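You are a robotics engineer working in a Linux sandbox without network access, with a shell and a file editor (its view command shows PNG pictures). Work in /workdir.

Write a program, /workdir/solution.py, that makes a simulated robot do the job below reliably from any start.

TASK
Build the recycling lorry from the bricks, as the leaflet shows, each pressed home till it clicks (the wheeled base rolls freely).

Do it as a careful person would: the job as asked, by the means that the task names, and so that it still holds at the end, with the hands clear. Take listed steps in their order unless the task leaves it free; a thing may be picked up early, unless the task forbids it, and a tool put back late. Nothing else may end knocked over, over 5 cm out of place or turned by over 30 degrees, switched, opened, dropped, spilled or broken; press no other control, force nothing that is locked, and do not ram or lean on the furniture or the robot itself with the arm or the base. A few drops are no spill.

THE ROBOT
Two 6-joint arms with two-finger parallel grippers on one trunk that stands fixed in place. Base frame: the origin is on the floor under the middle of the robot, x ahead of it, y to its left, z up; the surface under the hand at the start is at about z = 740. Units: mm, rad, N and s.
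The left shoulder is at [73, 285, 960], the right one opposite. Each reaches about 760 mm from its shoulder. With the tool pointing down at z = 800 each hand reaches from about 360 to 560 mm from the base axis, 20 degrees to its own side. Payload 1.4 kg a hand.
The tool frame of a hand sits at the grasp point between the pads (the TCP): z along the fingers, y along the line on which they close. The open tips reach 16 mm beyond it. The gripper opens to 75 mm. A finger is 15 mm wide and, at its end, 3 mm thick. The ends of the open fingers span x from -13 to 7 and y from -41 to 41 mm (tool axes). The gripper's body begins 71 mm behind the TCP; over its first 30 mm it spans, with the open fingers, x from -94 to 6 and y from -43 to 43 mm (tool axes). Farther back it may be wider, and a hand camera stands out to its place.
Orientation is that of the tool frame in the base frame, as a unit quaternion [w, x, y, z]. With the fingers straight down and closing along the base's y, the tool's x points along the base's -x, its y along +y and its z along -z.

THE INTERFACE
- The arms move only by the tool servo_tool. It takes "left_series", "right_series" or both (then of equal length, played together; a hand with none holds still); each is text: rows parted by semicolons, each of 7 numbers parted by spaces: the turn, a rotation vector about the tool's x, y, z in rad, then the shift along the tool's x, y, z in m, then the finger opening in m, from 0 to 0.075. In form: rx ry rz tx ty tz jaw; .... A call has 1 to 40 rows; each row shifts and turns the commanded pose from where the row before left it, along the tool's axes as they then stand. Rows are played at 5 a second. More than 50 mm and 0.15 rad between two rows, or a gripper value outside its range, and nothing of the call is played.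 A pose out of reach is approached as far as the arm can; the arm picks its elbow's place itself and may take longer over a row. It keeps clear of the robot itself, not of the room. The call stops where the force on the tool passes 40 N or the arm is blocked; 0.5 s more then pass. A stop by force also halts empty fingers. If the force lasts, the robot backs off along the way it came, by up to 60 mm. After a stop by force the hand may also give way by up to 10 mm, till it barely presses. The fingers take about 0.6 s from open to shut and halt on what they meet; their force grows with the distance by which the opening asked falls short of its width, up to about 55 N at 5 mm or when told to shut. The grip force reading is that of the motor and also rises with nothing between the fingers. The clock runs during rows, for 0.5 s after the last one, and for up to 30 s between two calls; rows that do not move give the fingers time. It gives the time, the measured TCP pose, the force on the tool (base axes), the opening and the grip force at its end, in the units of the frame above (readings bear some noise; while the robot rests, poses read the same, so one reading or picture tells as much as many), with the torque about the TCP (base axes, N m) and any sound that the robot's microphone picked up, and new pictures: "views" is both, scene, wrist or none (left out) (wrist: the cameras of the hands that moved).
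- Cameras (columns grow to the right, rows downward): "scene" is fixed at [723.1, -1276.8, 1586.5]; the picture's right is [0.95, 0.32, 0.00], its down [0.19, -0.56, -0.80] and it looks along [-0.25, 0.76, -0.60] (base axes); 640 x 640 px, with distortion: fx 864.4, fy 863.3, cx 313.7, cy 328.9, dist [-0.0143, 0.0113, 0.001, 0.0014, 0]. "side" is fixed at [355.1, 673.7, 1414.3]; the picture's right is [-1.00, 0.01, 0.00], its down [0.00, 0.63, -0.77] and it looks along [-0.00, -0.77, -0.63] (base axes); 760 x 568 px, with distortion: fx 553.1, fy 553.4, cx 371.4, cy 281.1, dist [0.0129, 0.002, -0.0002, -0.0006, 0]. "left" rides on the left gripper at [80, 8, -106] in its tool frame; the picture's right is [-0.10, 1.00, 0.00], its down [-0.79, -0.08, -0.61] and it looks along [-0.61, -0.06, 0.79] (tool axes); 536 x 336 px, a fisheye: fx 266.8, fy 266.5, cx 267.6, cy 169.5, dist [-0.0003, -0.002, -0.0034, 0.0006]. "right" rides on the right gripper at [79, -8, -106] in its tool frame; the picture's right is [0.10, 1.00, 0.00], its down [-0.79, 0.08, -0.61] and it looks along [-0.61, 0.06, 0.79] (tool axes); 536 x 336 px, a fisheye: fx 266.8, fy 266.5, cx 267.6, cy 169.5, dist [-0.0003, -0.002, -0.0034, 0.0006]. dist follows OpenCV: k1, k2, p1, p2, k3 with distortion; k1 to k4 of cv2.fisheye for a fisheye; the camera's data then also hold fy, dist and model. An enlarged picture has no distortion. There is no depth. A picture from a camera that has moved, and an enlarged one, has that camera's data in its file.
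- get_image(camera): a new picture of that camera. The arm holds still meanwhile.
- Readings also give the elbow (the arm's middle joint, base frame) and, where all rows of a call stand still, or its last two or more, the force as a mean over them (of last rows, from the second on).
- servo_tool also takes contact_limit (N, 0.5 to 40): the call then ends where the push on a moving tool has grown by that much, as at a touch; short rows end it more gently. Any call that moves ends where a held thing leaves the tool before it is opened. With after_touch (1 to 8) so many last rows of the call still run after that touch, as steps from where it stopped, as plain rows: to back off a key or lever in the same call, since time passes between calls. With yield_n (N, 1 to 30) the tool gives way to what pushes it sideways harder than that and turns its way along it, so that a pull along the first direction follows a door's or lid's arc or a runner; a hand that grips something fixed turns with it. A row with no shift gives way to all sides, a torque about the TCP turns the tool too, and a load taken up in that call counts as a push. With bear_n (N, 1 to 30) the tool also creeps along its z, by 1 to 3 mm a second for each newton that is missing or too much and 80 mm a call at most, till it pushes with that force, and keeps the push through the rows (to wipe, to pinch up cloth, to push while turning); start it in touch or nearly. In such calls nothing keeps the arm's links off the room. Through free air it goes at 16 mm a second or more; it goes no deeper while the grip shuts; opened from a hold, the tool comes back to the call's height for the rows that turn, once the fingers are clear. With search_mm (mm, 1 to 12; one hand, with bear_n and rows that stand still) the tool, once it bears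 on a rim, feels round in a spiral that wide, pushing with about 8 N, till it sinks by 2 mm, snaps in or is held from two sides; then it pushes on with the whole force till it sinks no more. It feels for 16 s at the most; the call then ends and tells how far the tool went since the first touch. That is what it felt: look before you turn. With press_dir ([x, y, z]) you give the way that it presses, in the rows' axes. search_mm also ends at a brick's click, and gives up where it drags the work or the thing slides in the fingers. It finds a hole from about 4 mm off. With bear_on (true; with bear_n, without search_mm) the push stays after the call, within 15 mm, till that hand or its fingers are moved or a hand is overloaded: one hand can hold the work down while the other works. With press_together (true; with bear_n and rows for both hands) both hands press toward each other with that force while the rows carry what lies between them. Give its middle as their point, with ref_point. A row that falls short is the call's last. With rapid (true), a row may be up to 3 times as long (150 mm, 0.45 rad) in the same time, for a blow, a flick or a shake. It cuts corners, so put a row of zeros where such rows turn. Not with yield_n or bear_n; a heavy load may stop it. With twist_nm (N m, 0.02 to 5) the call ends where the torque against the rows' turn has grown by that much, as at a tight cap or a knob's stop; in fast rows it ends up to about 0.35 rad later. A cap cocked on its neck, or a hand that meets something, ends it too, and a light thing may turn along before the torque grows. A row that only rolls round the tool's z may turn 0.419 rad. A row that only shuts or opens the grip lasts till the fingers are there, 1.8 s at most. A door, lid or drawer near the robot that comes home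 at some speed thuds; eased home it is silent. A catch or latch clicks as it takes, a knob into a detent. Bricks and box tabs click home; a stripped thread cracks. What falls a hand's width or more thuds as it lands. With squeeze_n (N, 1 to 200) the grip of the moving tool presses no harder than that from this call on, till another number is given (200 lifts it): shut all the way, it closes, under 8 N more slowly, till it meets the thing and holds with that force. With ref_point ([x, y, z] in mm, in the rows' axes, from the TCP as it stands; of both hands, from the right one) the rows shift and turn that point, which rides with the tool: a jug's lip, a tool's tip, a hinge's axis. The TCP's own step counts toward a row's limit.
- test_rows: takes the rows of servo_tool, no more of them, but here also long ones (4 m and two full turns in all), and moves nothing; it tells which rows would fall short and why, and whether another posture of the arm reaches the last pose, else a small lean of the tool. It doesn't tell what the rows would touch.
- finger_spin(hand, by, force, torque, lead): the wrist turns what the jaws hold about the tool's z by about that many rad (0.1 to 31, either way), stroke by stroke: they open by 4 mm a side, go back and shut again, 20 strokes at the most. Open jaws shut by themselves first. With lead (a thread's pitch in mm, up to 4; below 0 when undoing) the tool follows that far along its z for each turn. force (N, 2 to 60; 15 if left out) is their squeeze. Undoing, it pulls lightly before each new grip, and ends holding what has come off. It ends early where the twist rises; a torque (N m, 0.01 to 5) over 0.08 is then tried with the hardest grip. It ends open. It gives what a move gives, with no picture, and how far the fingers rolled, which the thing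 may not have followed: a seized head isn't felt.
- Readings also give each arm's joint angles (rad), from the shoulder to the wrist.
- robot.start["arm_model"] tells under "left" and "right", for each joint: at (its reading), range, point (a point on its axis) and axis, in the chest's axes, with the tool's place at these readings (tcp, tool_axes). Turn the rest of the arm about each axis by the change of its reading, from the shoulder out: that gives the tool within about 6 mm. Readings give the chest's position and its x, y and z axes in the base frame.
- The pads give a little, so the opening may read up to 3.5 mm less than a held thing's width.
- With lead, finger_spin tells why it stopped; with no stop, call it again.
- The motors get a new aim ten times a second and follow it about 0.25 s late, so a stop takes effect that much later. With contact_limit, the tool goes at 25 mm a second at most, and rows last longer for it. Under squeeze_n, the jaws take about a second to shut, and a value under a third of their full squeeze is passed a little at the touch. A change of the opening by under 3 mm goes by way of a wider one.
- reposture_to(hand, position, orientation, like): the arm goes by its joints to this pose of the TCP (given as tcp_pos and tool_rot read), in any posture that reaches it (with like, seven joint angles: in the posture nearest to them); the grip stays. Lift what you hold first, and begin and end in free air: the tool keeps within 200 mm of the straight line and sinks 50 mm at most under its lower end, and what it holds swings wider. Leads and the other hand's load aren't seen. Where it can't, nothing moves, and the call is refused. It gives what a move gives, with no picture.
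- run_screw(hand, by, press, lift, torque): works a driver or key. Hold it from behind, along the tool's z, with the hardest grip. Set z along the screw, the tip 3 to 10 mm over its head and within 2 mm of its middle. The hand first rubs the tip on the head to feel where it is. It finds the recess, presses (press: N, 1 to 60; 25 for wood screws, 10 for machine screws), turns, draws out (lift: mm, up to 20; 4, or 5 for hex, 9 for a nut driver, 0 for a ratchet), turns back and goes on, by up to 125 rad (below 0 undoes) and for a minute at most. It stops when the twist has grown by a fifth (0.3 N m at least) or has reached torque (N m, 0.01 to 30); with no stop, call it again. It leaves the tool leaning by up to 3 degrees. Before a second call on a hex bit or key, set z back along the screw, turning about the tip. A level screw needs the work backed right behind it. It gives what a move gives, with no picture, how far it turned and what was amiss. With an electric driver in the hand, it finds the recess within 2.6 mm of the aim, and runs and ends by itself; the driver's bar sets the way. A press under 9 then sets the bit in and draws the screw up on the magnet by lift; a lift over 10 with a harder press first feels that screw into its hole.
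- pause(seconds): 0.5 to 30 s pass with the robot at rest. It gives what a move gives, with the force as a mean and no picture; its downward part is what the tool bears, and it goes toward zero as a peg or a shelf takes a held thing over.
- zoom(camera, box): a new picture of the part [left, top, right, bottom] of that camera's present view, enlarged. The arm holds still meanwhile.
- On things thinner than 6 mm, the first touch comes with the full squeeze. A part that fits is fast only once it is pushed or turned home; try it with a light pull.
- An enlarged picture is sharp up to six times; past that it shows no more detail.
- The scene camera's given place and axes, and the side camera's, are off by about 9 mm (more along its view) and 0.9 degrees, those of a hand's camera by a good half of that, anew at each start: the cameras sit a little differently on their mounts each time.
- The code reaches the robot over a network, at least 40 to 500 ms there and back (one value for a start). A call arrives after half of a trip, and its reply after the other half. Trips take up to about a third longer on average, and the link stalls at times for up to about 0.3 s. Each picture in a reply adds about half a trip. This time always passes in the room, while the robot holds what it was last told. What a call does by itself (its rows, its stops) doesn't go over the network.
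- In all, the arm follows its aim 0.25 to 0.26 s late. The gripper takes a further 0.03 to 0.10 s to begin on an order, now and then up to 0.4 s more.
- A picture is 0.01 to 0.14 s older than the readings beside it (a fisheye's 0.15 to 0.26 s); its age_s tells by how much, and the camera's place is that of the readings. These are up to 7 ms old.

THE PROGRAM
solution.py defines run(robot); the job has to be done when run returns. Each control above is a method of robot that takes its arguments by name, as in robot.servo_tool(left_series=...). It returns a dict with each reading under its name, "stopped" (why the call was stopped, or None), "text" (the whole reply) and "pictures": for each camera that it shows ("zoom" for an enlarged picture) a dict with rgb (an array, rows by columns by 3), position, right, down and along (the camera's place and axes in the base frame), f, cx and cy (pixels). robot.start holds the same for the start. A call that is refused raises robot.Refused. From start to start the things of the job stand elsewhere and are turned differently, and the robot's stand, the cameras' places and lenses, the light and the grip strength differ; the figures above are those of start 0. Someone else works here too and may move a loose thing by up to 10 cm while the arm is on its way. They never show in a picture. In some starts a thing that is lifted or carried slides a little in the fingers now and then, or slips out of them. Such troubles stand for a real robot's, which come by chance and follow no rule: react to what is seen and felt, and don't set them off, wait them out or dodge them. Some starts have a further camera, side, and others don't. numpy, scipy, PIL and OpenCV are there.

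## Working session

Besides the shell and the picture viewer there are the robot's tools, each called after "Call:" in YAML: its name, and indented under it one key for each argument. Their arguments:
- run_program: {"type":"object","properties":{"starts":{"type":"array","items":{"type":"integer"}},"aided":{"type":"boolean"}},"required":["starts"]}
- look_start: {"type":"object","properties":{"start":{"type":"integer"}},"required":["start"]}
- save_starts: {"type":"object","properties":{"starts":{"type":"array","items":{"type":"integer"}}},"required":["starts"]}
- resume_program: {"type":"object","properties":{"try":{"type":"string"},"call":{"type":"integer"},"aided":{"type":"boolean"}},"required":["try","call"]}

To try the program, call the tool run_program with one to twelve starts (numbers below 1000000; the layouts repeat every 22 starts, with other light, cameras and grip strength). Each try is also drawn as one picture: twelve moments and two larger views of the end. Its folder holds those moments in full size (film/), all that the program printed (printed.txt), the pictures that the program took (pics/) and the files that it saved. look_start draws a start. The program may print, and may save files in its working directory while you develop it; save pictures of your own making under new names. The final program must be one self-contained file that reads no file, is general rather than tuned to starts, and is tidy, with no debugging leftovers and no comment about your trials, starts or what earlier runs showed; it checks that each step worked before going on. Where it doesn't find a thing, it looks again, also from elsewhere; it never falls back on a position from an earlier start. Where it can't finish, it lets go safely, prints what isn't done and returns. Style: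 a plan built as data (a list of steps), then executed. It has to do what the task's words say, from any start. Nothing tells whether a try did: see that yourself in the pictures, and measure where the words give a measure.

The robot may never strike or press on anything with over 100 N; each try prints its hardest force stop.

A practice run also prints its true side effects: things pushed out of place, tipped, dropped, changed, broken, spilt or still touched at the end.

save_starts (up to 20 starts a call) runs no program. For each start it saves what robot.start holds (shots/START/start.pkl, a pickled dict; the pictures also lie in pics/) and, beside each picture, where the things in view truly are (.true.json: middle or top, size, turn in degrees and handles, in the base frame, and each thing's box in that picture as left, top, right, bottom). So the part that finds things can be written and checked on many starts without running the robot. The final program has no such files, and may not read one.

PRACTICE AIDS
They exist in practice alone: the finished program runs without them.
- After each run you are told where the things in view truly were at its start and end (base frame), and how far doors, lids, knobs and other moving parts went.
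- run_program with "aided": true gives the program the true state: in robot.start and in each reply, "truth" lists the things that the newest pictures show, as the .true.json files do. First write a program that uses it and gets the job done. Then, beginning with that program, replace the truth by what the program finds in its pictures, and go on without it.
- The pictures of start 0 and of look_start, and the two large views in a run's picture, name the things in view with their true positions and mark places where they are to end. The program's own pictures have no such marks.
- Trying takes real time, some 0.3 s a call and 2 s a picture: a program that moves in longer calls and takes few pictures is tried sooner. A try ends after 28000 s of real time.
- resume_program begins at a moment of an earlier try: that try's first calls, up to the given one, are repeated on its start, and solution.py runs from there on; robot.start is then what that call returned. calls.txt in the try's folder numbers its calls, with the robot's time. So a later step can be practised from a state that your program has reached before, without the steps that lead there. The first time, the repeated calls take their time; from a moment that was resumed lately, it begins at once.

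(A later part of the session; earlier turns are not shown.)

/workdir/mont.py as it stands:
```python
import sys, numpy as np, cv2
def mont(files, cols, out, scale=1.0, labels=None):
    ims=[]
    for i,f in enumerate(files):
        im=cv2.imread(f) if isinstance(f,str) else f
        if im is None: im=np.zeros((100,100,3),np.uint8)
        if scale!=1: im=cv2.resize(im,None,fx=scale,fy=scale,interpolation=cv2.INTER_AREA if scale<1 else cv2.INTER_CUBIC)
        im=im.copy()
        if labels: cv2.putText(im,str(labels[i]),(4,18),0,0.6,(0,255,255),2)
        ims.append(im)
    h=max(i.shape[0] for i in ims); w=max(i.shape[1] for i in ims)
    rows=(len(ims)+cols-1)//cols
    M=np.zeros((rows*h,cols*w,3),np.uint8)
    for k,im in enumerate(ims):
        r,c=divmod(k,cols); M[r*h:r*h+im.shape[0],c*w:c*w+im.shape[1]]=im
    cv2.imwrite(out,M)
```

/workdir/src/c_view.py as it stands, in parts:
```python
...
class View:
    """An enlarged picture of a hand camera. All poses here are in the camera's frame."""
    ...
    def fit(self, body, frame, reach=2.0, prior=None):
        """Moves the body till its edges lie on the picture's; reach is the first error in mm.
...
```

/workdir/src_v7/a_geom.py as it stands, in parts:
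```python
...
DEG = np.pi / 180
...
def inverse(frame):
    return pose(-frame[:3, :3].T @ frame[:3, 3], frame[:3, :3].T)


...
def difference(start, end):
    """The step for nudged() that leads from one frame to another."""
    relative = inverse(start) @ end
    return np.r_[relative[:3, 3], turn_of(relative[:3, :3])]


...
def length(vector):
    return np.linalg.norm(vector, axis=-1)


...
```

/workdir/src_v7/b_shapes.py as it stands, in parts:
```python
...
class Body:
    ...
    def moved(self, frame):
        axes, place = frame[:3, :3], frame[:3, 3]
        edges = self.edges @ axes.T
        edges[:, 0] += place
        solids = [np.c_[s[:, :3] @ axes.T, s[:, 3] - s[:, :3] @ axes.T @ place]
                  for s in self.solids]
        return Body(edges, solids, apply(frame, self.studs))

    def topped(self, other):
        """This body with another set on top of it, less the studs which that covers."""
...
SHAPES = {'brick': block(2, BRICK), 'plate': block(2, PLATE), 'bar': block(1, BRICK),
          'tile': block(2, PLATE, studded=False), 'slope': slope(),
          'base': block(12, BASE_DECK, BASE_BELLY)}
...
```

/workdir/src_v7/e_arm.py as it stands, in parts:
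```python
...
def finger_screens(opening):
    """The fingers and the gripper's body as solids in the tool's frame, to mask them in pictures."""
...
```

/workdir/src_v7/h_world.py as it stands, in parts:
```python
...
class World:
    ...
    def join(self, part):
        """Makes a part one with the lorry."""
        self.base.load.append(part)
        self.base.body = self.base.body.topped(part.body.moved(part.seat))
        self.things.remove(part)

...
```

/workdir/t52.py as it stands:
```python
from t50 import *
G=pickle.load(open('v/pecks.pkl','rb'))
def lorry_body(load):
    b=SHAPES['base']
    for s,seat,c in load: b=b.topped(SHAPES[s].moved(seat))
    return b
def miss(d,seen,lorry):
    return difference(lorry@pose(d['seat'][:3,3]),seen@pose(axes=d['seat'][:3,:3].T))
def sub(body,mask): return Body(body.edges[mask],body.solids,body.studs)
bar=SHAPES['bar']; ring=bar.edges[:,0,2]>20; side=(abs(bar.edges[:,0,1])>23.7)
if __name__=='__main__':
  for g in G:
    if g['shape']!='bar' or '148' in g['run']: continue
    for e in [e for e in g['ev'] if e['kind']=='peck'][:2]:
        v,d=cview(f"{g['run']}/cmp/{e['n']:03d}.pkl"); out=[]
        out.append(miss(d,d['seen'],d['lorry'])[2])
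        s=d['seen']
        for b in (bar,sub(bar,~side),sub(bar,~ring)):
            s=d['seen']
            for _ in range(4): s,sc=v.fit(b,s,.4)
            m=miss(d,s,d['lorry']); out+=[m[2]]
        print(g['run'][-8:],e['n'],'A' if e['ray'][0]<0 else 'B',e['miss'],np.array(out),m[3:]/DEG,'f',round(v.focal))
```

View /workdir/v/a.png

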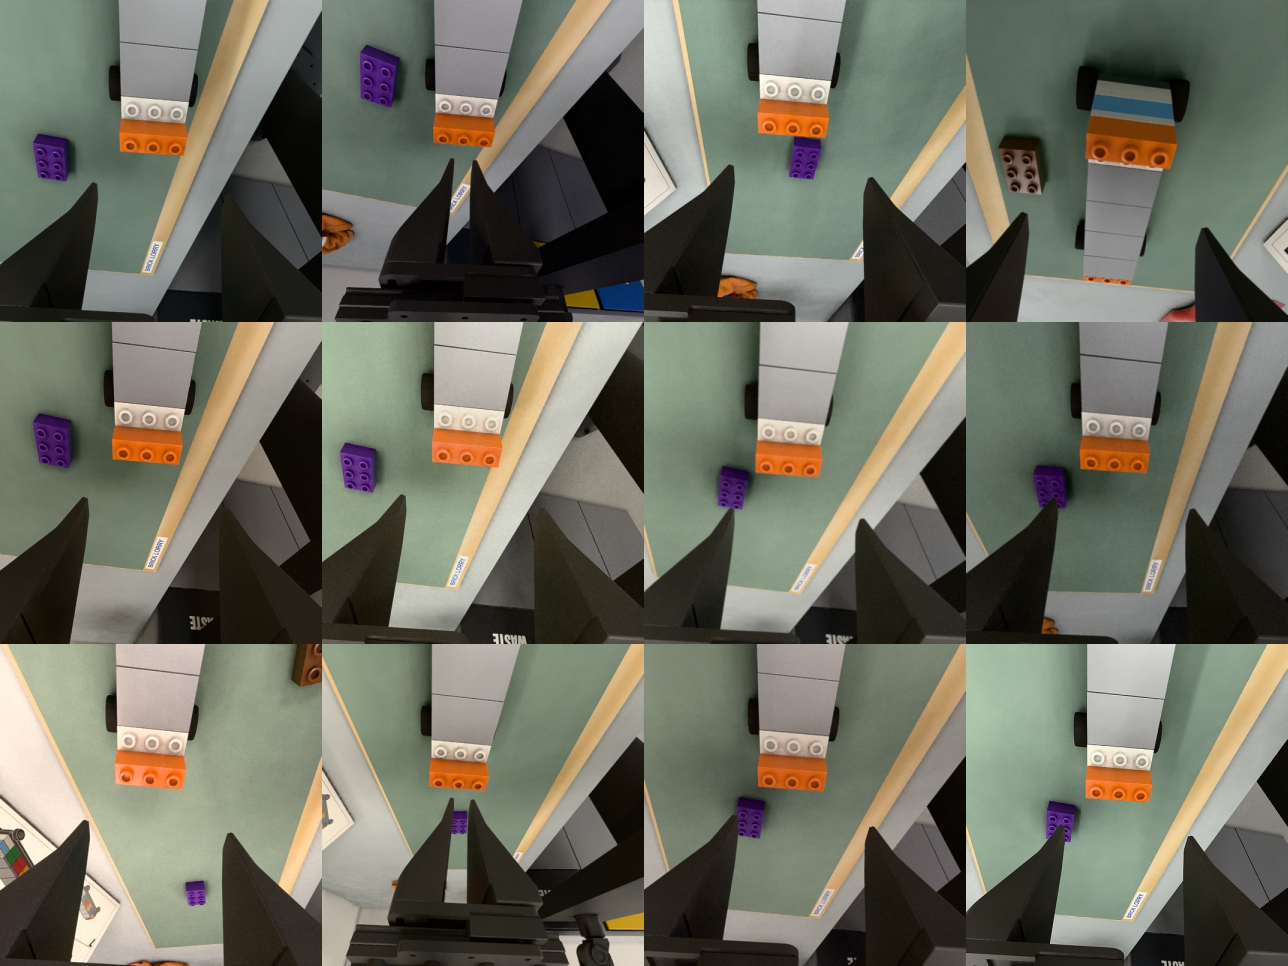

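```bash
cd /workdir; for s in runs/033_*; do grep -H "TROUBLE\|seating\|pop" $s/log.txt | sed 's#runs/033_start##; s#/log.txt:# #' | cut -c1-130; done; python3 - <<'E'
import re
L=open('/workdir/runs/033_start185/log.txt').read().split('\n')
i=[k for k,l in enumerate(L) if '===== black' in l][0]; j=[k for k,l in enumerate(L) if '=====' in l and k>i][0]
for l in L[i:j]:
    if not re.search('trim|slots|rings|bumps',l): print(l[:170])
E
```

```text
177 [212]     robot: ['heard: click, pop, click']
179 [209]  TROUBLE the grip has to be planned anew
179 [259]     robot: ['heard: click, pop']
180 [83]  TROUBLE the right arm stopped: out of reach
180 [181]  TROUBLE the right arm stopped: stopped in row 7 (right hand): the force on the tool passed its limit at 40 N (the readi
181 [151]  TROUBLE the grey tile is not in the hand as it should be
182 [186]  TROUBLE the left arm stopped: stopped in row 26 (left hand): the force on the tool passed its limit at 40 N (the readin
183 [171]     robot: ['heard: click, pop, click']
184 [13]     robot: ['heard: click, pop, click']
184 [73]  TROUBLE the right arm stopped: stopped in row 6 (right hand): the force on the tool passed its limit at 40 N (the readin
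184 [76]  TROUBLE the dark grey base is not where it was
184 [82]  TROUBLE the black brick is not where it was
184 [197]  TROUBLE the grey tile is not in the hand as it should be
184 [259]  TROUBLE the fingers did not get down beside the part
184 [260]  TROUBLE the grip has to be planned anew
185 [82]   seating the black brick has slid too far in the fingers
185 [82]  TROUBLE the black brick has slid too far in the fingers
185 [88]   seating the lorry is not where it was
185 [88]  TROUBLE the lorry is not where it was
185 [98]   seating the black brick has slid too far in the fingers
185 [98]  TROUBLE the black brick has slid too far in the fingers
185 [104]   seating the black brick has slid too far in the fingers
185 [104]  TROUBLE the black brick has slid too far in the fingers
185 [114]   seating the lorry is not where it was
185 [114]  TROUBLE the lorry is not where it was
185 [121]   seating the black brick has slid too far in the fingers
185 [121]  TROUBLE the black brick has slid too far in the fingers
185 [171]  TROUBLE the blue brick is not where it was
185 [272]  TROUBLE the fingers did not close on the part
193 [14]  TROUBLE the right arm stopped: stopped in row 2 (right hand): the force on the tool passed its limit at 40 N (the readin
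193 [14]  TROUBLE the right arm stopped: stopped in row 4 (right hand): the held thing left the tool; the commanded pose is now th
193 [16]  TROUBLE the red brick is not where it was
193 [181]  TROUBLE the white plate is not where it was
195 [40]  TROUBLE the right arm stopped: out of reach
196 [223]   seating the white plate does not find its studs
196 [223]  TROUBLE the white plate does not find its studs
[76] ===== black brick -80.0 32.0 [424.6 -76.9 749. ] yaw 94.4 up [ 0.  -0.1] cpu 107 wall 1692
[76]  direct 0.0
[77]   sight 14 0.78 [ 1.14  1.93 -0.85] [ 0.  -0.3  0.1]
[78]   watch 0.67 [-0.01 -0.99  0.36] [-0.  -0.2 -0.1]
[78]   at grip [0.42 1.26 2.06] force [ 0.6  0.8 -0.5]
[78]     held score 0.53
[79]   held [ 0.1  -0.31  0.17] [-0.2 -0.2 -0.1] opening 46.6
[79]   tips [ 0.49 -0.24  7.64] lean 12
[79]     held score 0.47
[80]     cmp 0.69 held [-0.03  0.02 -0.14] [-0.1 -0.1  0. ] lorry [-0.34  0.66  0.9 ] [ 0.1 -0.1  0.2]
[80]     held score 0.41
[81]     cmp 0.68 held [-0.02  0.02 -0.05] [ 0.   0.1 -0. ] lorry [ 2.03 -0.13 -0.65] [-0.1 -0.1  0.1]
[81]     held score 0.57
[82]     cmp 0.59 held [-2.96 -0.28  8.84] [ 0.1 40.7  0.1] lorry [-1.28  0.66 -0.46] [ 0.2  0.1 -0.1]
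[82]   peck [-1.77 -0.13 11.03] [ 0.2 40.3  0.3] level [-0.9  -0.06] rolled 0.2 drift [-1.03  2.09  0.  ] [ 0.4  0.  -0.1] gauges [] F [-0.7 -0.6  2.5]
[82]   seating the black brick has slid too far in the fingers
[82]  TROUBLE the black brick has slid too far in the fingers
[82]  direct 2.0
[83]   sight 14 0.74 [-0.67 -1.37 -0.17] [-0.2 -0.  -0.1]
[84]   watch 0.66 [0.85 1.85 0.21] [0.2 0.1 0.2]
[84]   at grip [ 1.9  -0.78  0.9 ] force [-1.   0.1 -0.5]
[84]     held score 0.57
[85]   held [-0.24 -1.7   0.05] [-0.3  1.4 -0.2] opening 46.6
[85]   tips [-1.51 -0.17  6.59] lean 14
[85]     held score 0.5
[86]     cmp 0.67 held [ 0.08  0.03 -0.01] [ 0.   0.1 -0. ] lorry [-3.05  7.57  0.38] [ 0.1  0.1 -1.6]
[86]     held score 0.57
[87]     cmp 0.59 held [-0.68 -0.18  6.88] [ 0.  37.4 -0. ] lorry [ 0.53 -0.51  0.13] [-0.3  0.1 -0.1]
[87]     held score 0.44
[88]     cmp 0.19 held [0.02 0.01 0.07] [ 0.  0. -0.] lorry [-7.23 -2.97 -1.51] [-0.1 -0.  -1.5]
[88]   seating the lorry is not where it was
[88]  TROUBLE the lorry is not where it was
[89]   sight 14 0.73 [25.74 -3.64  0.64] [ 0.3  0.1 -0.2]
[89]  direct 4.0
[89]  shift with right 0.0 0.0 width 48.0 64.0 tool z [ 0.21  0.   -0.98]
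[90]   sight 14 0.79 [ 0.97 -2.37 -0.47] [-0.1 -0.   0.1]
[91]   watch 0.68 [-0.51 -0.12  0.47] [0.  0.1 0.1]
[91]   at grip [-0.15  0.5  -0.06] force [-1.3 -1.   1. ]
[91]     held score 0.56
[92]   held [-0.47  0.27  0.22] [-0.3  1.3 -0. ] opening 46.6
[92]   put [437.5 -42.  749. ] yaw 60.0 up [0. 0.]
[92]  direct 0.0
[93]   sight 14 0.72 [ 1.86 -0.16 -0.02] [-0.  -0.6  0.2]
[94]   watch 0.69 [-0.69  0.24 -0.56] [0.1 0.  0.1]
[94]   at grip [0.75 1.1  1.54] force [-2.2 -2.6 -0.1]
[94]     held score 0.58
[95]   held [-0.24  0.07  0.1 ] [-0.2  1.3  0.1] opening 46.6
[95]   tips [ 0.74 -0.2   7.21] lean 14
[95]     held score 0.5
[96]     cmp 0.68 held [ 0.08  0.04 -0.05] [ 0.1  0.2 -0.1] lorry [ 0.59  3.89 -0.29] [ 0.  -0.1  0.1]
[96]     held score 0.47
[97]     cmp 0.69 held [ 0.03 -0.03 -0.04] [ 0.1  0.1 -0.1] lorry [ 2.27  0.64 -0.7 ] [ 0.  -0.1  0.1]
[97]     held score 0.56
[98]     cmp 0.6 held [-2.17 -0.16  8.16] [-0.1 37.6  0.1] lorry [-3.21 -0.2  -0.88] [ 0.  -0.1  0. ]
[98]   peck [-1.2   0.98 11.53] [ 0.1 37.6 -0.1] level [-0.28  1.03] rolled -1.7 drift [-1.03  2.09  0.  ] [ 0.4  0.  -0.1] gauges [] F [-1.5  0.6  3. ]
[98]   seating the black brick has slid too far in the fingers
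[98]  TROUBLE the black brick has slid too far in the fingers
[98]  direct 2.0
[99]   sight 14 0.72 [ 2.34 -0.43  0.74] [-0.1 -0.2  0.3]
[100]   watch 0.71 [-2.05  0.49 -0.65] [ 0.2  0.4 -0.1]
[100]   at grip [0.55 1.04 1.09] force [-1.4 -1.4  0.2]
[100]     held score 0.61
[101]   held [-0.64  0.13  0.09] [-0.2  1.5  0.2] opening 46.6
[101]   tips [ 0.97 -0.12  6.8 ] lean 14
[101]     held score 0.5
[102]     cmp 0.69 held [ 0.09  0.03 -0.01] [ 0.   0.2 -0. ] lorry [ 0.8  -0.27  0.31] [0.2 0.  0. ]
[102]     held score 0.38
[103]     cmp 0.67 held [ 0.02 -0.   -0.03] [ 0.   0.1 -0. ] lorry [ 0.96 -0.35 -0.55] [-0.4  0.  -0. ]
[103]     held score 0.57
[104]     cmp 0.6 held [-2.27 -0.05  8.53] [ 0.2 36.6 -0.1] lorry [-1.95 -0.37 -0.73] [-0.  -0.1  0.1]
[104]   peck [-1.23 -0.05 11.1 ] [ 0.1 36.6 -0.3] level [-0.3   0.02] rolled -0.4 drift [-1.03  2.09  0.  ] [ 0.4  0.  -0.1] gauges [] F [-1.   0.7  3.3]
[104]   seating the black brick has slid too far in the fingers
[104]  TROUBLE the black brick has slid too far in the fingers
[104]  direct 4.0
[104]  shift with right 0.0 0.0 width 48.0 64.0 tool z [ 0.21  0.   -0.98]
[105]   sight 14 0.71 [ 1.8  -0.46  0.14] [-0.2 -0.4  0.5]
[106]   watch 0.67 [-1.8   0.21  0.08] [ 0.2  0.2 -0.1]
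[106]   at grip [1.69 1.7  1.43] force [0.6 0.4 0.5]
[106]     held score 0.57
[107]   held [ 0.01 -0.46  0.17] [-0.  -0.   0.1] opening 46.6
[107]   put [437.5 -42.  749. ] yaw 90.0 up [0. 0.]
[107]  direct 0.0
[108]   sight 14 0.71 [ 0.46 -2.34  0.04] [-0.2 -0.6 -0.1]
[109]   watch 0.68 [-0.65  1.6  -0.67] [0.1 0.3 0. ]
[109]   at grip [2.4  0.77 2.94] force [-2.8 -0.8 -0.3]
[110]   watch 0.66 [ 0.12 -0.34  0.09] [ 0.1 -0.   0. ]
[110]   at grip [-1.49 -0.67 -1.64] force [-0.8 -1.4 -0.3]
[110]     held score 0.54
[111]   held [0.05 1.59 0.03] [-0.2 -0.2  0.3] opening 46.8
[111]   tips [-1.4  -0.11  4.11] lean 12
[111]     held score 0.47
[112]     cmp 0.68 held [-0.02  0.04 -0.13] [-0.1 -0.1  0.1] lorry [-0.34  7.69  0.56] [ 0.2  0.2 -1.3]
[112]     held score 0.61
[113]     cmp 0.62 held [ 0.26 -0.21  6.07] [ 0.3 39.3 -0.4] lorry [ 2.1   0.44 -0.6 ] [-0.1 -0.2  0.2]
[113]     held score 0.41
[114]     cmp 0.04 held [ 0.01 -0.01  0.06] [-0.  0.  0.] lorry [ 4.04  2.43 -1.72] [ 0.6 -0.1  1.4]
[114]   seating the lorry is not where it was
[114]  TROUBLE the lorry is not where it was
[115]   sight 14 0.73 [27.38 -3.62  0.99] [ 0.2  0.1 -0.1]
[115]  direct 2.0
[116]   sight 14 0.76 [ 0.32  1.51 -0.57] [ 0.1 -0.1  0.6]
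[117]   watch 0.65 [-0.78 -0.42  0.34] [-0.1  0.1 -0.1]
[117]   at grip [-0.79  0.76  1.22] force [-1.8  0.  -0.8]
[117]     held score 0.58
[118]   held [-0.07  0.94  0.14] [-0.1 -0.4  0.4] opening 46.6
[118]   tips [ 0.2  -0.18  6.84] lean 12
[118]     held score 0.51
[119]     cmp 0.71 held [-0.    0.05 -0.1 ] [-0.  -0.1  0. ] lorry [-1.47  3.57 -0.54] [0.1 0.1 0.1]
[119]     held score 0.43
[120]     cmp 0.7 held [-0.06  0.06 -0.04] [ 0.   0.1 -0. ] lorry [ 1.85 -1.1  -0.66] [-0.5 -0.2 -0.1]
[120]     held score 0.6
[121]     cmp 0.6 held [-2.68 -0.22  9.15] [ 0.2 39.4 -0.1] lorry [-2.24  1.43 -0.94] [ 0.3  0.1 -0.1]
[121]   peck [-3.47 -1.11 12.3 ] [ 0.4 39.  -0.2] level [-2.58 -1.04] rolled -0.8 drift [-1.03  2.09  0.  ] [ 0.4  0.  -0.1] gauges [] F [1.  0.5 5.2]
[121]   seating the black brick has slid too far in the fingers
[121]  TROUBLE the black brick has slid too far in the fingers
[121]  direct 4.0
[121]  shift with right 0.0 0.3 width 48.0 64.0 tool z [ 0.21 -0.   -0.98]
[122]   sight 14 0.73 [-1.02  0.96  0.45] [ 0.  -0.2  0.6]
[123]   watch 0.64 [ 0.18  0.45 -0.3 ] [0.  0.2 0.1]
[123]   at grip [ 1.68 -0.06  2.29] force [-0.6  0.1  0.5]
[124]   watch 0.63 [-0.23  0.29 -0.17] [-0.   0.1 -0. ]
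[124]   at grip [-0.56 -0.33 -0.94] force [-0.9 -1.  -0.5]
[124]     held score 0.58
[125]   held [ 0.11  0.77 -0.01] [-0.1 -0.3  0.2] opening 46.6
[125]   put [437.5  -6.  749. ] yaw 60.0 up [0. 0.]
[125]  direct 0.0
[126]   sight 14 0.7 [ 0.47 -1.36 -0.02] [-0.  -0.4 -0.1]
[127]   watch 0.66 [ 0.45 -0.76 -0.6 ] [ 0.1 -0.1  0.1]
[127]   at grip [ 0.1  -0.09  1.15] force [ 0.   0.3 -0.7]
[127]     held score 0.59
[128]   held [-0.25  0.02  0.08] [-0.3  1.3 -0.2] opening 46.6
[128]   tips [-0.61 -0.19  6.83] lean 13
[128]     held score 0.51
[129]     cmp 0.7 held [ 0.09  0.01 -0.03] [ 0.1  0.1 -0.1] lorry [ 0.96 -0.6   0.77] [0.6 0.1 0.3]
[129]     held score 0.45
[130]     cmp 0.69 held [ 0.01 -0.   -0.04] [ 0.1  0.1 -0.1] lorry [-0.17  0.42 -0.49] [-0.3  0.2 -0.2]
[130]     held score 0.42
[131]     cmp 0.69 held [-0.01 -0.02 -0.05] [0. 0. 0.] lorry [-2.16  0.18 -0.74] [ 0.  -0.2  0.2]
[131]   peck [1.06 0.08 2.35] [ 0.4  0.1 -0.1] level [0.12 0.01] rolled -0.5 drift [-1.03  2.09  0.  ] [ 0.4  0.  -0.1] gauges [] F [-0.7  0.7  4.4]
[131]     robot: ['heard: click']
[131]   pressed 35 0 True [1.06 0.08 1.17] [ 0.4  0.1 -0.1] F [-1.1 -0.3  1.7]
[132]   sight 6 0.68 [ 1.33 -1.53  0.73] [-0.1 -0.4  0. ]
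[132]   DONE home False 6 off berth [53.18  9.06  1.26] [ 0.  -0.3 -2.3]
```

```bash
cd /workdir; python3 -c "
from mont import *
mont([f'runs/033_start185/dbg/{n:03d}.jpg' for n in (81,82,87,98,113,131)],3,'v/a.png',0.8)"
```

```text
(no output)
```

View /workdir/v/a.png

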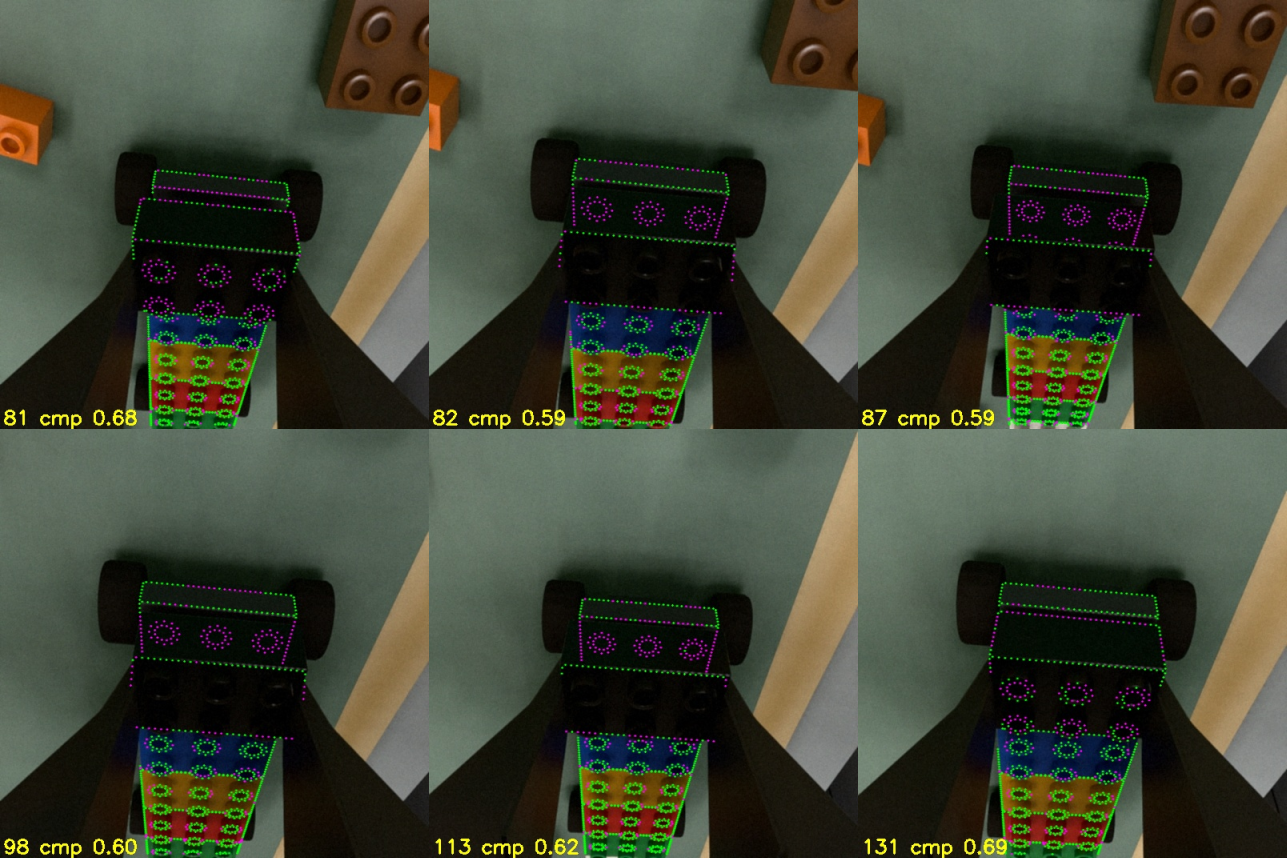

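```bash
cd /workdir; sed -n 1,168p src/c_view.py; ls t5*.py | xargs grep -l "cmp/" 
```

```text
# ------------------------------------------------------------------ fitting a shape to a picture

def edge_field(rgb, blur, valid=None):
    """Per pixel: the edge's direction as a doubled angle, and its strength over the grain."""
    smooth = cv2.GaussianBlur(np.sqrt(rgb.astype(np.float32) + 4) * 20, (0, 0), blur)
    gx, gy = (cv2.Scharr(smooth, cv2.CV_32F, k, 1 - k) for k in (1, 0))
    xx, yy, xy = ((a * b) @ np.ones(3, np.float32) for a, b in ((gx, gx), (gy, gy), (gx, gy)))
    sample = (xx + yy)[::4, ::4]
    if valid is not None and valid[::4, ::4].any():
        sample = sample[valid[::4, ::4]]
    grain = np.percentile(sample, 35) + 300 / blur ** 2
    return np.dstack([xx - yy, 2 * xy, xx + yy]) / np.float32(grain)


class View:
    """An enlarged picture of a hand camera. All poses here are in the camera's frame."""

    def __init__(self, picture):
        self.rgb = np.ascontiguousarray(picture['rgb'])
        self.focal = float(picture['f'])
        self.centre = np.array([picture['cx'], picture['cy']], float) - 0.5
        self.size = np.array(self.rgb.shape[1::-1])
        self.screens = []  # bodies that may stand before what is looked at
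        self._fields = {}

    def project(self, points):
        return self.centre + self.focal * points[..., :2] / np.maximum(points[..., 2:], 1.0)

    def rays(self, pixels):
        pixels = np.asarray(pixels, float)
        return np.concatenate([(pixels - self.centre) / self.focal,
                               np.ones(pixels.shape[:-1] + (1,))], axis=-1)

    def field(self, blur):
        if blur not in self._fields:
            self._fields[blur] = edge_field(self.rgb, blur)
        return self._fields[blur]

    def coarse(self, shrink):
        """The directions of the edges in a picture that is so many times smaller."""
        if ('coarse', shrink) not in self._fields:
            field = self.field(1.0 if shrink < 3 else 2.0)
            field = cv2.GaussianBlur(field[..., :2] / (field[..., 2:] + 25), (0, 0), 0.6 * shrink)
            self._fields['coarse', shrink] = np.ascontiguousarray(field[::shrink, ::shrink])
        return self._fields['coarse', shrink]

    def outline(self, body, frame):
        """The body's visible edge points, their pixels and the edges' normals in the picture."""
        points = apply(frame, body.edges[:, 0])
        pixels = self.project(points)
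        inside = ((pixels > 4) & (pixels < self.size - 5)).all(axis=1) & (points[:, 2] > 20)
        edges = body.visible(body.edges[inside], inverse(frame)[:3, 3])
        for screen, margin in self.screens:
            edges = edges[~screen.hides(apply(frame, edges[:, 0]), np.zeros(3), margin)]
        return (edges, *self.trace(edges, frame))

    def colour(self, points, least=1):
        """The colour at those of the points that are in view, if there are so many."""
        pixels = self.project(points).round().astype(int)
        shown = ((pixels >= 0) & (pixels < self.size)).all(axis=1)
        for screen, margin in self.screens:
            shown &= ~screen.hides(points, np.zeros(3), margin)
        if shown.sum() < least:
            return None
        return np.median(self.rgb[pixels[shown, 1], pixels[shown, 0]], axis=0)

    def trace(self, edges, frame):
        pixels = self.project(apply(frame, edges[:, 0]))
        along = unit(self.project(apply(frame, edges[:, 0] + 0.1 * edges[:, 1])) - pixels)
        return pixels, along[:, ::-1] * [1, -1]

    def across(self, pixels, normals, offsets, blur):
        """Edge strength along each normal, counting only edges that run the model's way."""
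        spots = (pixels[:, None] + offsets[:, None] * normals[:, None]).astype(np.float32)
        found = cv2.remap(self.field(blur), spots, None, cv2.INTER_LINEAR)
        doubled = np.c_[normals[:, 0] ** 2 - normals[:, 1] ** 2, 2 * normals.prod(axis=1)]
        agreement = (found[..., :2] * doubled[:, None]).sum(axis=2) / (found[..., 2] + 1e-6)
        return np.sqrt(found[..., 2]) * np.clip(agreement, 0, 1) ** 2

    def matches(self, pixels, normals, reach, blur):
        """For each point the offset to the best edge near it, and how clear that edge is."""
        step = max(0.7, blur * 0.7)
        offsets = np.arange(-np.ceil(2 * reach / step) - 1, np.ceil(2 * reach / step) + 2) * step
        strength = self.across(pixels, normals, offsets, blur)
        left, middle, right = strength[:, :-2], strength[:, 1:-1], strength[:, 2:]
        clear = np.where((middle > left) & (middle >= right), middle ** 2 / (middle ** 2 + 16), 0)
        best = (clear * np.sqrt(middle) * np.exp(-0.5 * (offsets[1:-1] / reach) ** 2)).argmax(axis=1)
        rows = np.arange(len(best))
        left, middle, right = left[rows, best], middle[rows, best], right[rows, best]
        fine = np.clip((right - left) / (2 * (2 * middle - left - right) + 1e-6), -0.5, 0.5)
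        return offsets[best + 1] + fine * step, clear[rows, best]

    def fit(self, body, frame, reach=2.0, prior=None):
        """Moves the body till its edges lie on the picture's; reach is the first error in mm.

        A prior is a pose with the spread of its six steps. Returns the pose and its score."""
        scale = self.focal / frame[2, 3]
        finest = max(1.2, 0.22 * scale)
        reach = max(reach * scale, finest)
        stages = np.geomspace(reach, finest, 2 + int(2.2 * np.log(reach / finest)))
        for reach in (*stages, finest):
            edges, pixels, normals = self.outline(body, frame)
            if len(edges) < 20:
                return frame, 0.0
            offsets, clear = self.matches(pixels, normals, reach, 1.0 if reach < 6 else 2.0)
            targets = pixels + offsets[:, None] * normals
            for _ in range(3):
                points = apply(frame, edges[:, 0])
                misses = ((targets - self.project(points)) * normals).sum(axis=1)
                pull = np.c_[normals, -(normals * points[:, :2]).sum(axis=1) / points[:, 2]]
                pull = (pull * self.focal / points[:, 2:]) @ frame[:3, :3]
                slopes = np.c_[pull, np.cross(edges[:, 0], pull)]
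                weights = clear / (1 + (2 * misses / reach) ** 2) ** 2 / reach ** 2
                normal = (slopes.T * weights) @ slopes + np.diag([0.05] * 3 + [30.0] * 3)
                push = (slopes.T * weights) @ misses
                if prior is not None:
                    stiffness = 1 / np.square(prior[1])
                    normal += np.diag(stiffness)
                    push += stiffness * difference(frame, prior[0])
                frame = nudged(frame, np.linalg.solve(normal, push))
        return frame, self.score(body, frame)

    def support(self, body, frame):
        """The visible edge points, and for each how well the picture bears it out (0 to 1)."""
        edges, pixels, normals = self.outline(body, frame)
        if len(edges) < 20:
            return edges, np.zeros(len(edges))
        reach = max(1.2, 0.22 * self.focal / frame[2, 3])
        offsets, clear = self.matches(pixels, normals, reach, 1.0)
        return edges, clear * np.exp(-0.5 * (offsets / reach) ** 2)

    def score(self, body, frame):
        borne = self.support(body, frame)[1]
        return float(borne.sum() / max(len(borne), 40))

    def slide(self, body, frame, radius, keep=3):
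        """The best places for the body within a radius (mm), shifted square to the line of sight."""
        scale = self.focal / frame[2, 3]
        _, pixels, normals = self.outline(body, frame)
        if len(pixels) < 20:
            return []
        shrink = int(np.clip(round(scale * 0.7), 1, 6))
        span = int(radius * scale / shrink) + 1
        cells = np.round(pixels / shrink).astype(int)
        low = cells.min(axis=0)
        pattern = np.zeros((*(cells.max(axis=0) - low + 1)[::-1], 2), np.float32)
        doubled = np.c_[normals[:, 0] ** 2 - normals[:, 1] ** 2, 2 * normals.prod(axis=1)]
        np.add.at(pattern, tuple((cells - low).T[::-1]), doubled / len(cells))
        padded = cv2.copyMakeBorder(self.coarse(shrink), span, span + 1, span, span + 1, 0)
        window = padded[low[1]:low[1] + pattern.shape[0] + 2 * span,
                        low[0]:low[0] + pattern.shape[1] + 2 * span]
        scores = cv2.matchTemplate(window, pattern, cv2.TM_CCORR)
        rows, columns = np.nonzero(scores == cv2.dilate(scores, np.ones((5, 5))))
        places = []
        for k in np.argsort(-scores[rows, columns])[:keep]:
            offset = (np.array([columns[k], rows[k], span]) - span) * shrink / scale
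            places.append((scores[rows[k], columns[k]], shifted(frame, offset)))
        return places

    def find(self, body, guesses, radius, reach=2.0, prior=None, tries=4):
        """The best fit of the body near any of the guessed poses, and its score."""
        places = [place for guess in guesses for place in self.slide(body, guess, radius)]
        places.sort(key=lambda place: -place[0])
        fits = [self.fit(body, frame, reach, prior) for _, frame in places[:tries]]
        return max(fits, key=lambda fit: fit[1], default=(guesses[0], 0.0))

t50.py
t51.py
t52.py
t53.py
```

```bash
cd /workdir; cat t53.py | head -40; cat dev.py | head -40
```

```text
from t52 import *
ims=[]
for g in G:
    if g['shape']!='bar' or '148' in g['run']: continue
    for e in [e for e in g['ev'] if e['kind']=='peck'][:1]:
        v,d=cview(f"{g['run']}/cmp/{e['n']:03d}.pkl"); out=[]
        v.screens.append((bar.moved(d['seen']),1.0))
        L=lorry_body(d['load']); p=L.edges[:,0]
        for b in (L,sub(L,p[:,0]>60),sub(L,p[:,2]>70),sub(L,(p[:,2]>70)&(p[:,0]>30)),sub(L,(p[:,0]<60))):
            s=d['lorry']
            for _ in range(4): s,sc=v.fit(b,s,.4)
            m=miss(d,d['seen'],s); out+=[m[2]]
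        print(g['run'][-8:],e['n'],'A' if e['ray'][0]<0 else 'B',e['miss'],np.array(out),m[3:]/DEG,'f',round(v.focal))
        if g['run'][-3:] in('134','151') and len(ims)<3:
            im=draw(v,[(L,d['lorry'])],3); c=v.project(apply(d['lorry'],[88,0,65])); x,y=(c*3).astype(int); ims.append(im[max(y-350,0):max(y-350,0)+1000,x-380:x+380])
cv2.imwrite('v/a.png',np.hstack(ims))
import sys, json, glob, pickle, time, numpy as np, cv2
for _f in ['/workdir/src/a_geom.py','/workdir/exp/dbg.py']+sorted(glob.glob('/workdir/src/[b-z]_*.py')): exec(compile(open(_f).read(),_f,'exec'))
from mont import mont
np.set_printoptions(precision=2, suppress=True, linewidth=200)
def loadpic(f):
    d=json.load(open(f[:-4]+'.json')); d={k:(np.array(v) if isinstance(v,list) else v) for k,v in d.items()}
    d['rgb']=cv2.imread(f)[...,::-1].copy(); return d
def camT(p):
    R=np.c_[p['right'],p['down'],p['along']]; u,_,v=np.linalg.svd(R); return pose(p['position'],u@v)
def draw(view,items,k=1,im=None):
    im=cv2.resize(view.rgb[...,::-1],None,fx=k,fy=k,interpolation=cv2.INTER_CUBIC) if im is None else im
    for body,T in items:
        e,s=view.support(body,T)
        if not len(e): continue
        px=view.trace(e,T)[0]
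        for p,w in zip(px,s): cv2.circle(im,tuple(np.round(((p+.5)*k-.5)*16).astype(int)),14,(0,255,0) if w>.4 else (255,0,255),-1,cv2.LINE_AA,4)
    return im
def fmt(T): return f'{T[:3,3]} yaw {yaw_of(T)/DEG:.1f} up {T[:2,2]/DEG}'
class FakeRobot:
    Refused=Exception
    def __init__(self,start): self.start=start
def set_arm(arm,pic,strain=0,opening=75):
    arm.angles=arm.aim=arm.chain.solve(camera_pose(pic)@inverse(arm.mount))[0]; arm.strain=strain; arm.opening=opening
def load_survey(run):
    st,out=pickle.load(open(f'/workdir/runs/{run}/survey.pkl','rb'))
    arms={s:Arm(FakeRobot(st),s) for s in ('left','right')}
    for o in out:
        if 'sight' in o: arms[o['side']].sight=o['sight']
    return st,arms,[o for o in out if 'zooms' in o]
def zview(arm,o,z):
    v=View(dict(rgb=cv2.imdecode(z['jpg'],1),f=z['f'],cx=z['cx'],cy=z['cy'])); v.arm,v.angles,v.strain=arm,z['angles'],o['strain']
    v.screens.append((finger_screens(o['opening']).moved(inverse(arm.eye)),1.5)); return v
def oview(arm,o):
    ov=Overview.__new__(Overview); ov.arm,ov.angles,ov.strain,ov.opening,ov.rgb=arm,o['angles'],o['strain'],o['opening'],o['rgb']; return ov
```

```bash
cd /workdir; grep -n "def cview" -A12 t5*.py | head -20; cat > t64.py <<'E'
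from dev import *
import types,re
def note(*a): pass
def show(*a,**k): pass
def cview(f):
    d=pickle.load(open(f,'rb'))
    v=View(dict(rgb=cv2.imdecode(d['jpg'],1),f=d['f'],cx=d['c'][0],cy=d['c'][1]))
    v.screens.append((finger_screens(d['opening']).moved(inverse(d['eye'])),1.5)); v.arm=types.SimpleNamespace(eye=d['eye'])
    return v,d
def lorry_body(load):
    b=SHAPES['base']
    for shape,seat,_ in load: b=b.topped(SHAPES[shape].moved(seat))
    return b
if __name__=='__main__':
  for run in sorted(glob.glob('runs/03[23]_*')):
    L=open(run+'/log.txt').read().split('\n')
    st=[k for k,l in enumerate(L) if '===== black' in l]
    if not st: continue
    i=st[0]; j=([k for k,l in enumerate(L) if '=====' in l and k>i]+[len(L)])[0]
    out=[]
    for l in L[i:j]:
        m=re.match(r'\[(\d+)\]\s+cmp',l)
        if not m: continue
        v,d=cview(f'{run}/cmp/{int(m[1]):03d}.pkl')
        v.screens.append((lorry_body(d['load']).moved(d['lorry']),1.0))
        b=SHAPES['brick']
        s,sc=v.fit(b,d['held'],0.4,(d['held'],[0.2]*3+[0.3*DEG]*3))
        dd=difference(d['held'],d['seen'])
        out.append(f"{sc:.2f}"+('*' if length(dd[:3])>.6 else '')+(f'({length(dd[:3]):.1f},{length(dd[3:])/DEG:.0f})' if length(dd[:3])>.6 else ''))
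    print(run[-3:],' '.join(out))
E
python3 t64.py
```

```text
t50.py:2:def cview(f):
t50.py-3-    d=pickle.load(open(f,'rb')); v=View(dict(rgb=cv2.imdecode(d['jpg'],1),f=d['f'],cx=d['c'][0],cy=d['c'][1]))
t50.py-4-    v.screens.append((finger_screens(d['opening']).moved(inverse(d['eye'])),1.5)); return v,d
t50.py-5-if __name__=='__main__':
t50.py-6-    ims=[]
t50.py-7-    for s,k in ((134,214),(151,219),(140,252),(143,194),(139,247),(149,0)):
t50.py-8-        fs=[f'runs/030_start{s}/cmp/{k:03d}.pkl'] if k else sorted(glob.glob(f'runs/030_start{s}/cmp/*.pkl'))[-1:]
t50.py-9-        v,d=cview(fs[0]); c=v.project(middle_of('bar',d['seen']))
t50.py-10-        im=draw(v,[(SHAPES['bar'],d['seen'])],3); x,y=(c*3).astype(int); ims.append(im[max(y-260,0):max(y-260,0)+480,x-380:x+380])
t50.py-11-        print(s,k,d['score'],d['seen'][:3,3])
t50.py-12-    cv2.imwrite('v/a.png',np.vstack([np.hstack(ims[i:i+2]) for i in (0,2,4)]))
144 0.65 0.64 0.62 0.61 0.62 0.62 0.62
154 0.71 0.74 0.69 0.67 0.68
156 0.74 0.67 0.68 0.69 0.69
158 0.70 0.61 0.57 0.61 0.61 0.61 0.60 0.58
163 0.57 0.54 0.50
164 0.59 0.57 0.51
167 0.61 0.56 0.53 0.56 0.55 0.57 0.58 0.57 0.55
168 0.51 0.45 0.41 0.44 0.47
169 0.60 0.63 0.53
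170 0.62 0.56 0.57 0.60 0.61 0.62 0.61 0.62 0.60 0.62 0.60 0.61 0.62 0.64 0.60 0.61 0.63 0.60 0.59 0.60 0.57
172 0.52 0.50 0.51 0.49
175 0.53 0.53 0.54 0.52 0.51 0.52
177 0.61 0.57 0.51 0.53
179 0.51 0.46 0.43 0.43 0.43
180 0.59 0.54 0.51 0.50 0.52 0.50
181 0.62 0.59 0.58 0.53 0.58
182 0.18*(2.0,1) 0.67 0.62 0.65 0.65 0.59 0.61
183 0.65 0.62 0.60 0.59
184 0.59 0.52 0.54 0.53 0.55 0.54 0.62 0.57 0.54 0.53 0.53 0.54
185 0.47 0.41 0.39*(9.3,41) 0.50 0.39*(6.9,37) 0.25 0.50 0.47 0.36*(8.4,38) 0.50 0.38 0.37*(8.8,37) 0.47 0.38*(6.1,39) 0.41 0.51 0.43 0.40*(9.5,39) 0.51 0.45 0.42
187 0.73 0.66 0.65 0.61
193 0.68 0.70 0.67 0.66 0.67
195 0.62 0.52 0.57
196 0.73 0.68 0.68 0.66 0.65 0.62
```

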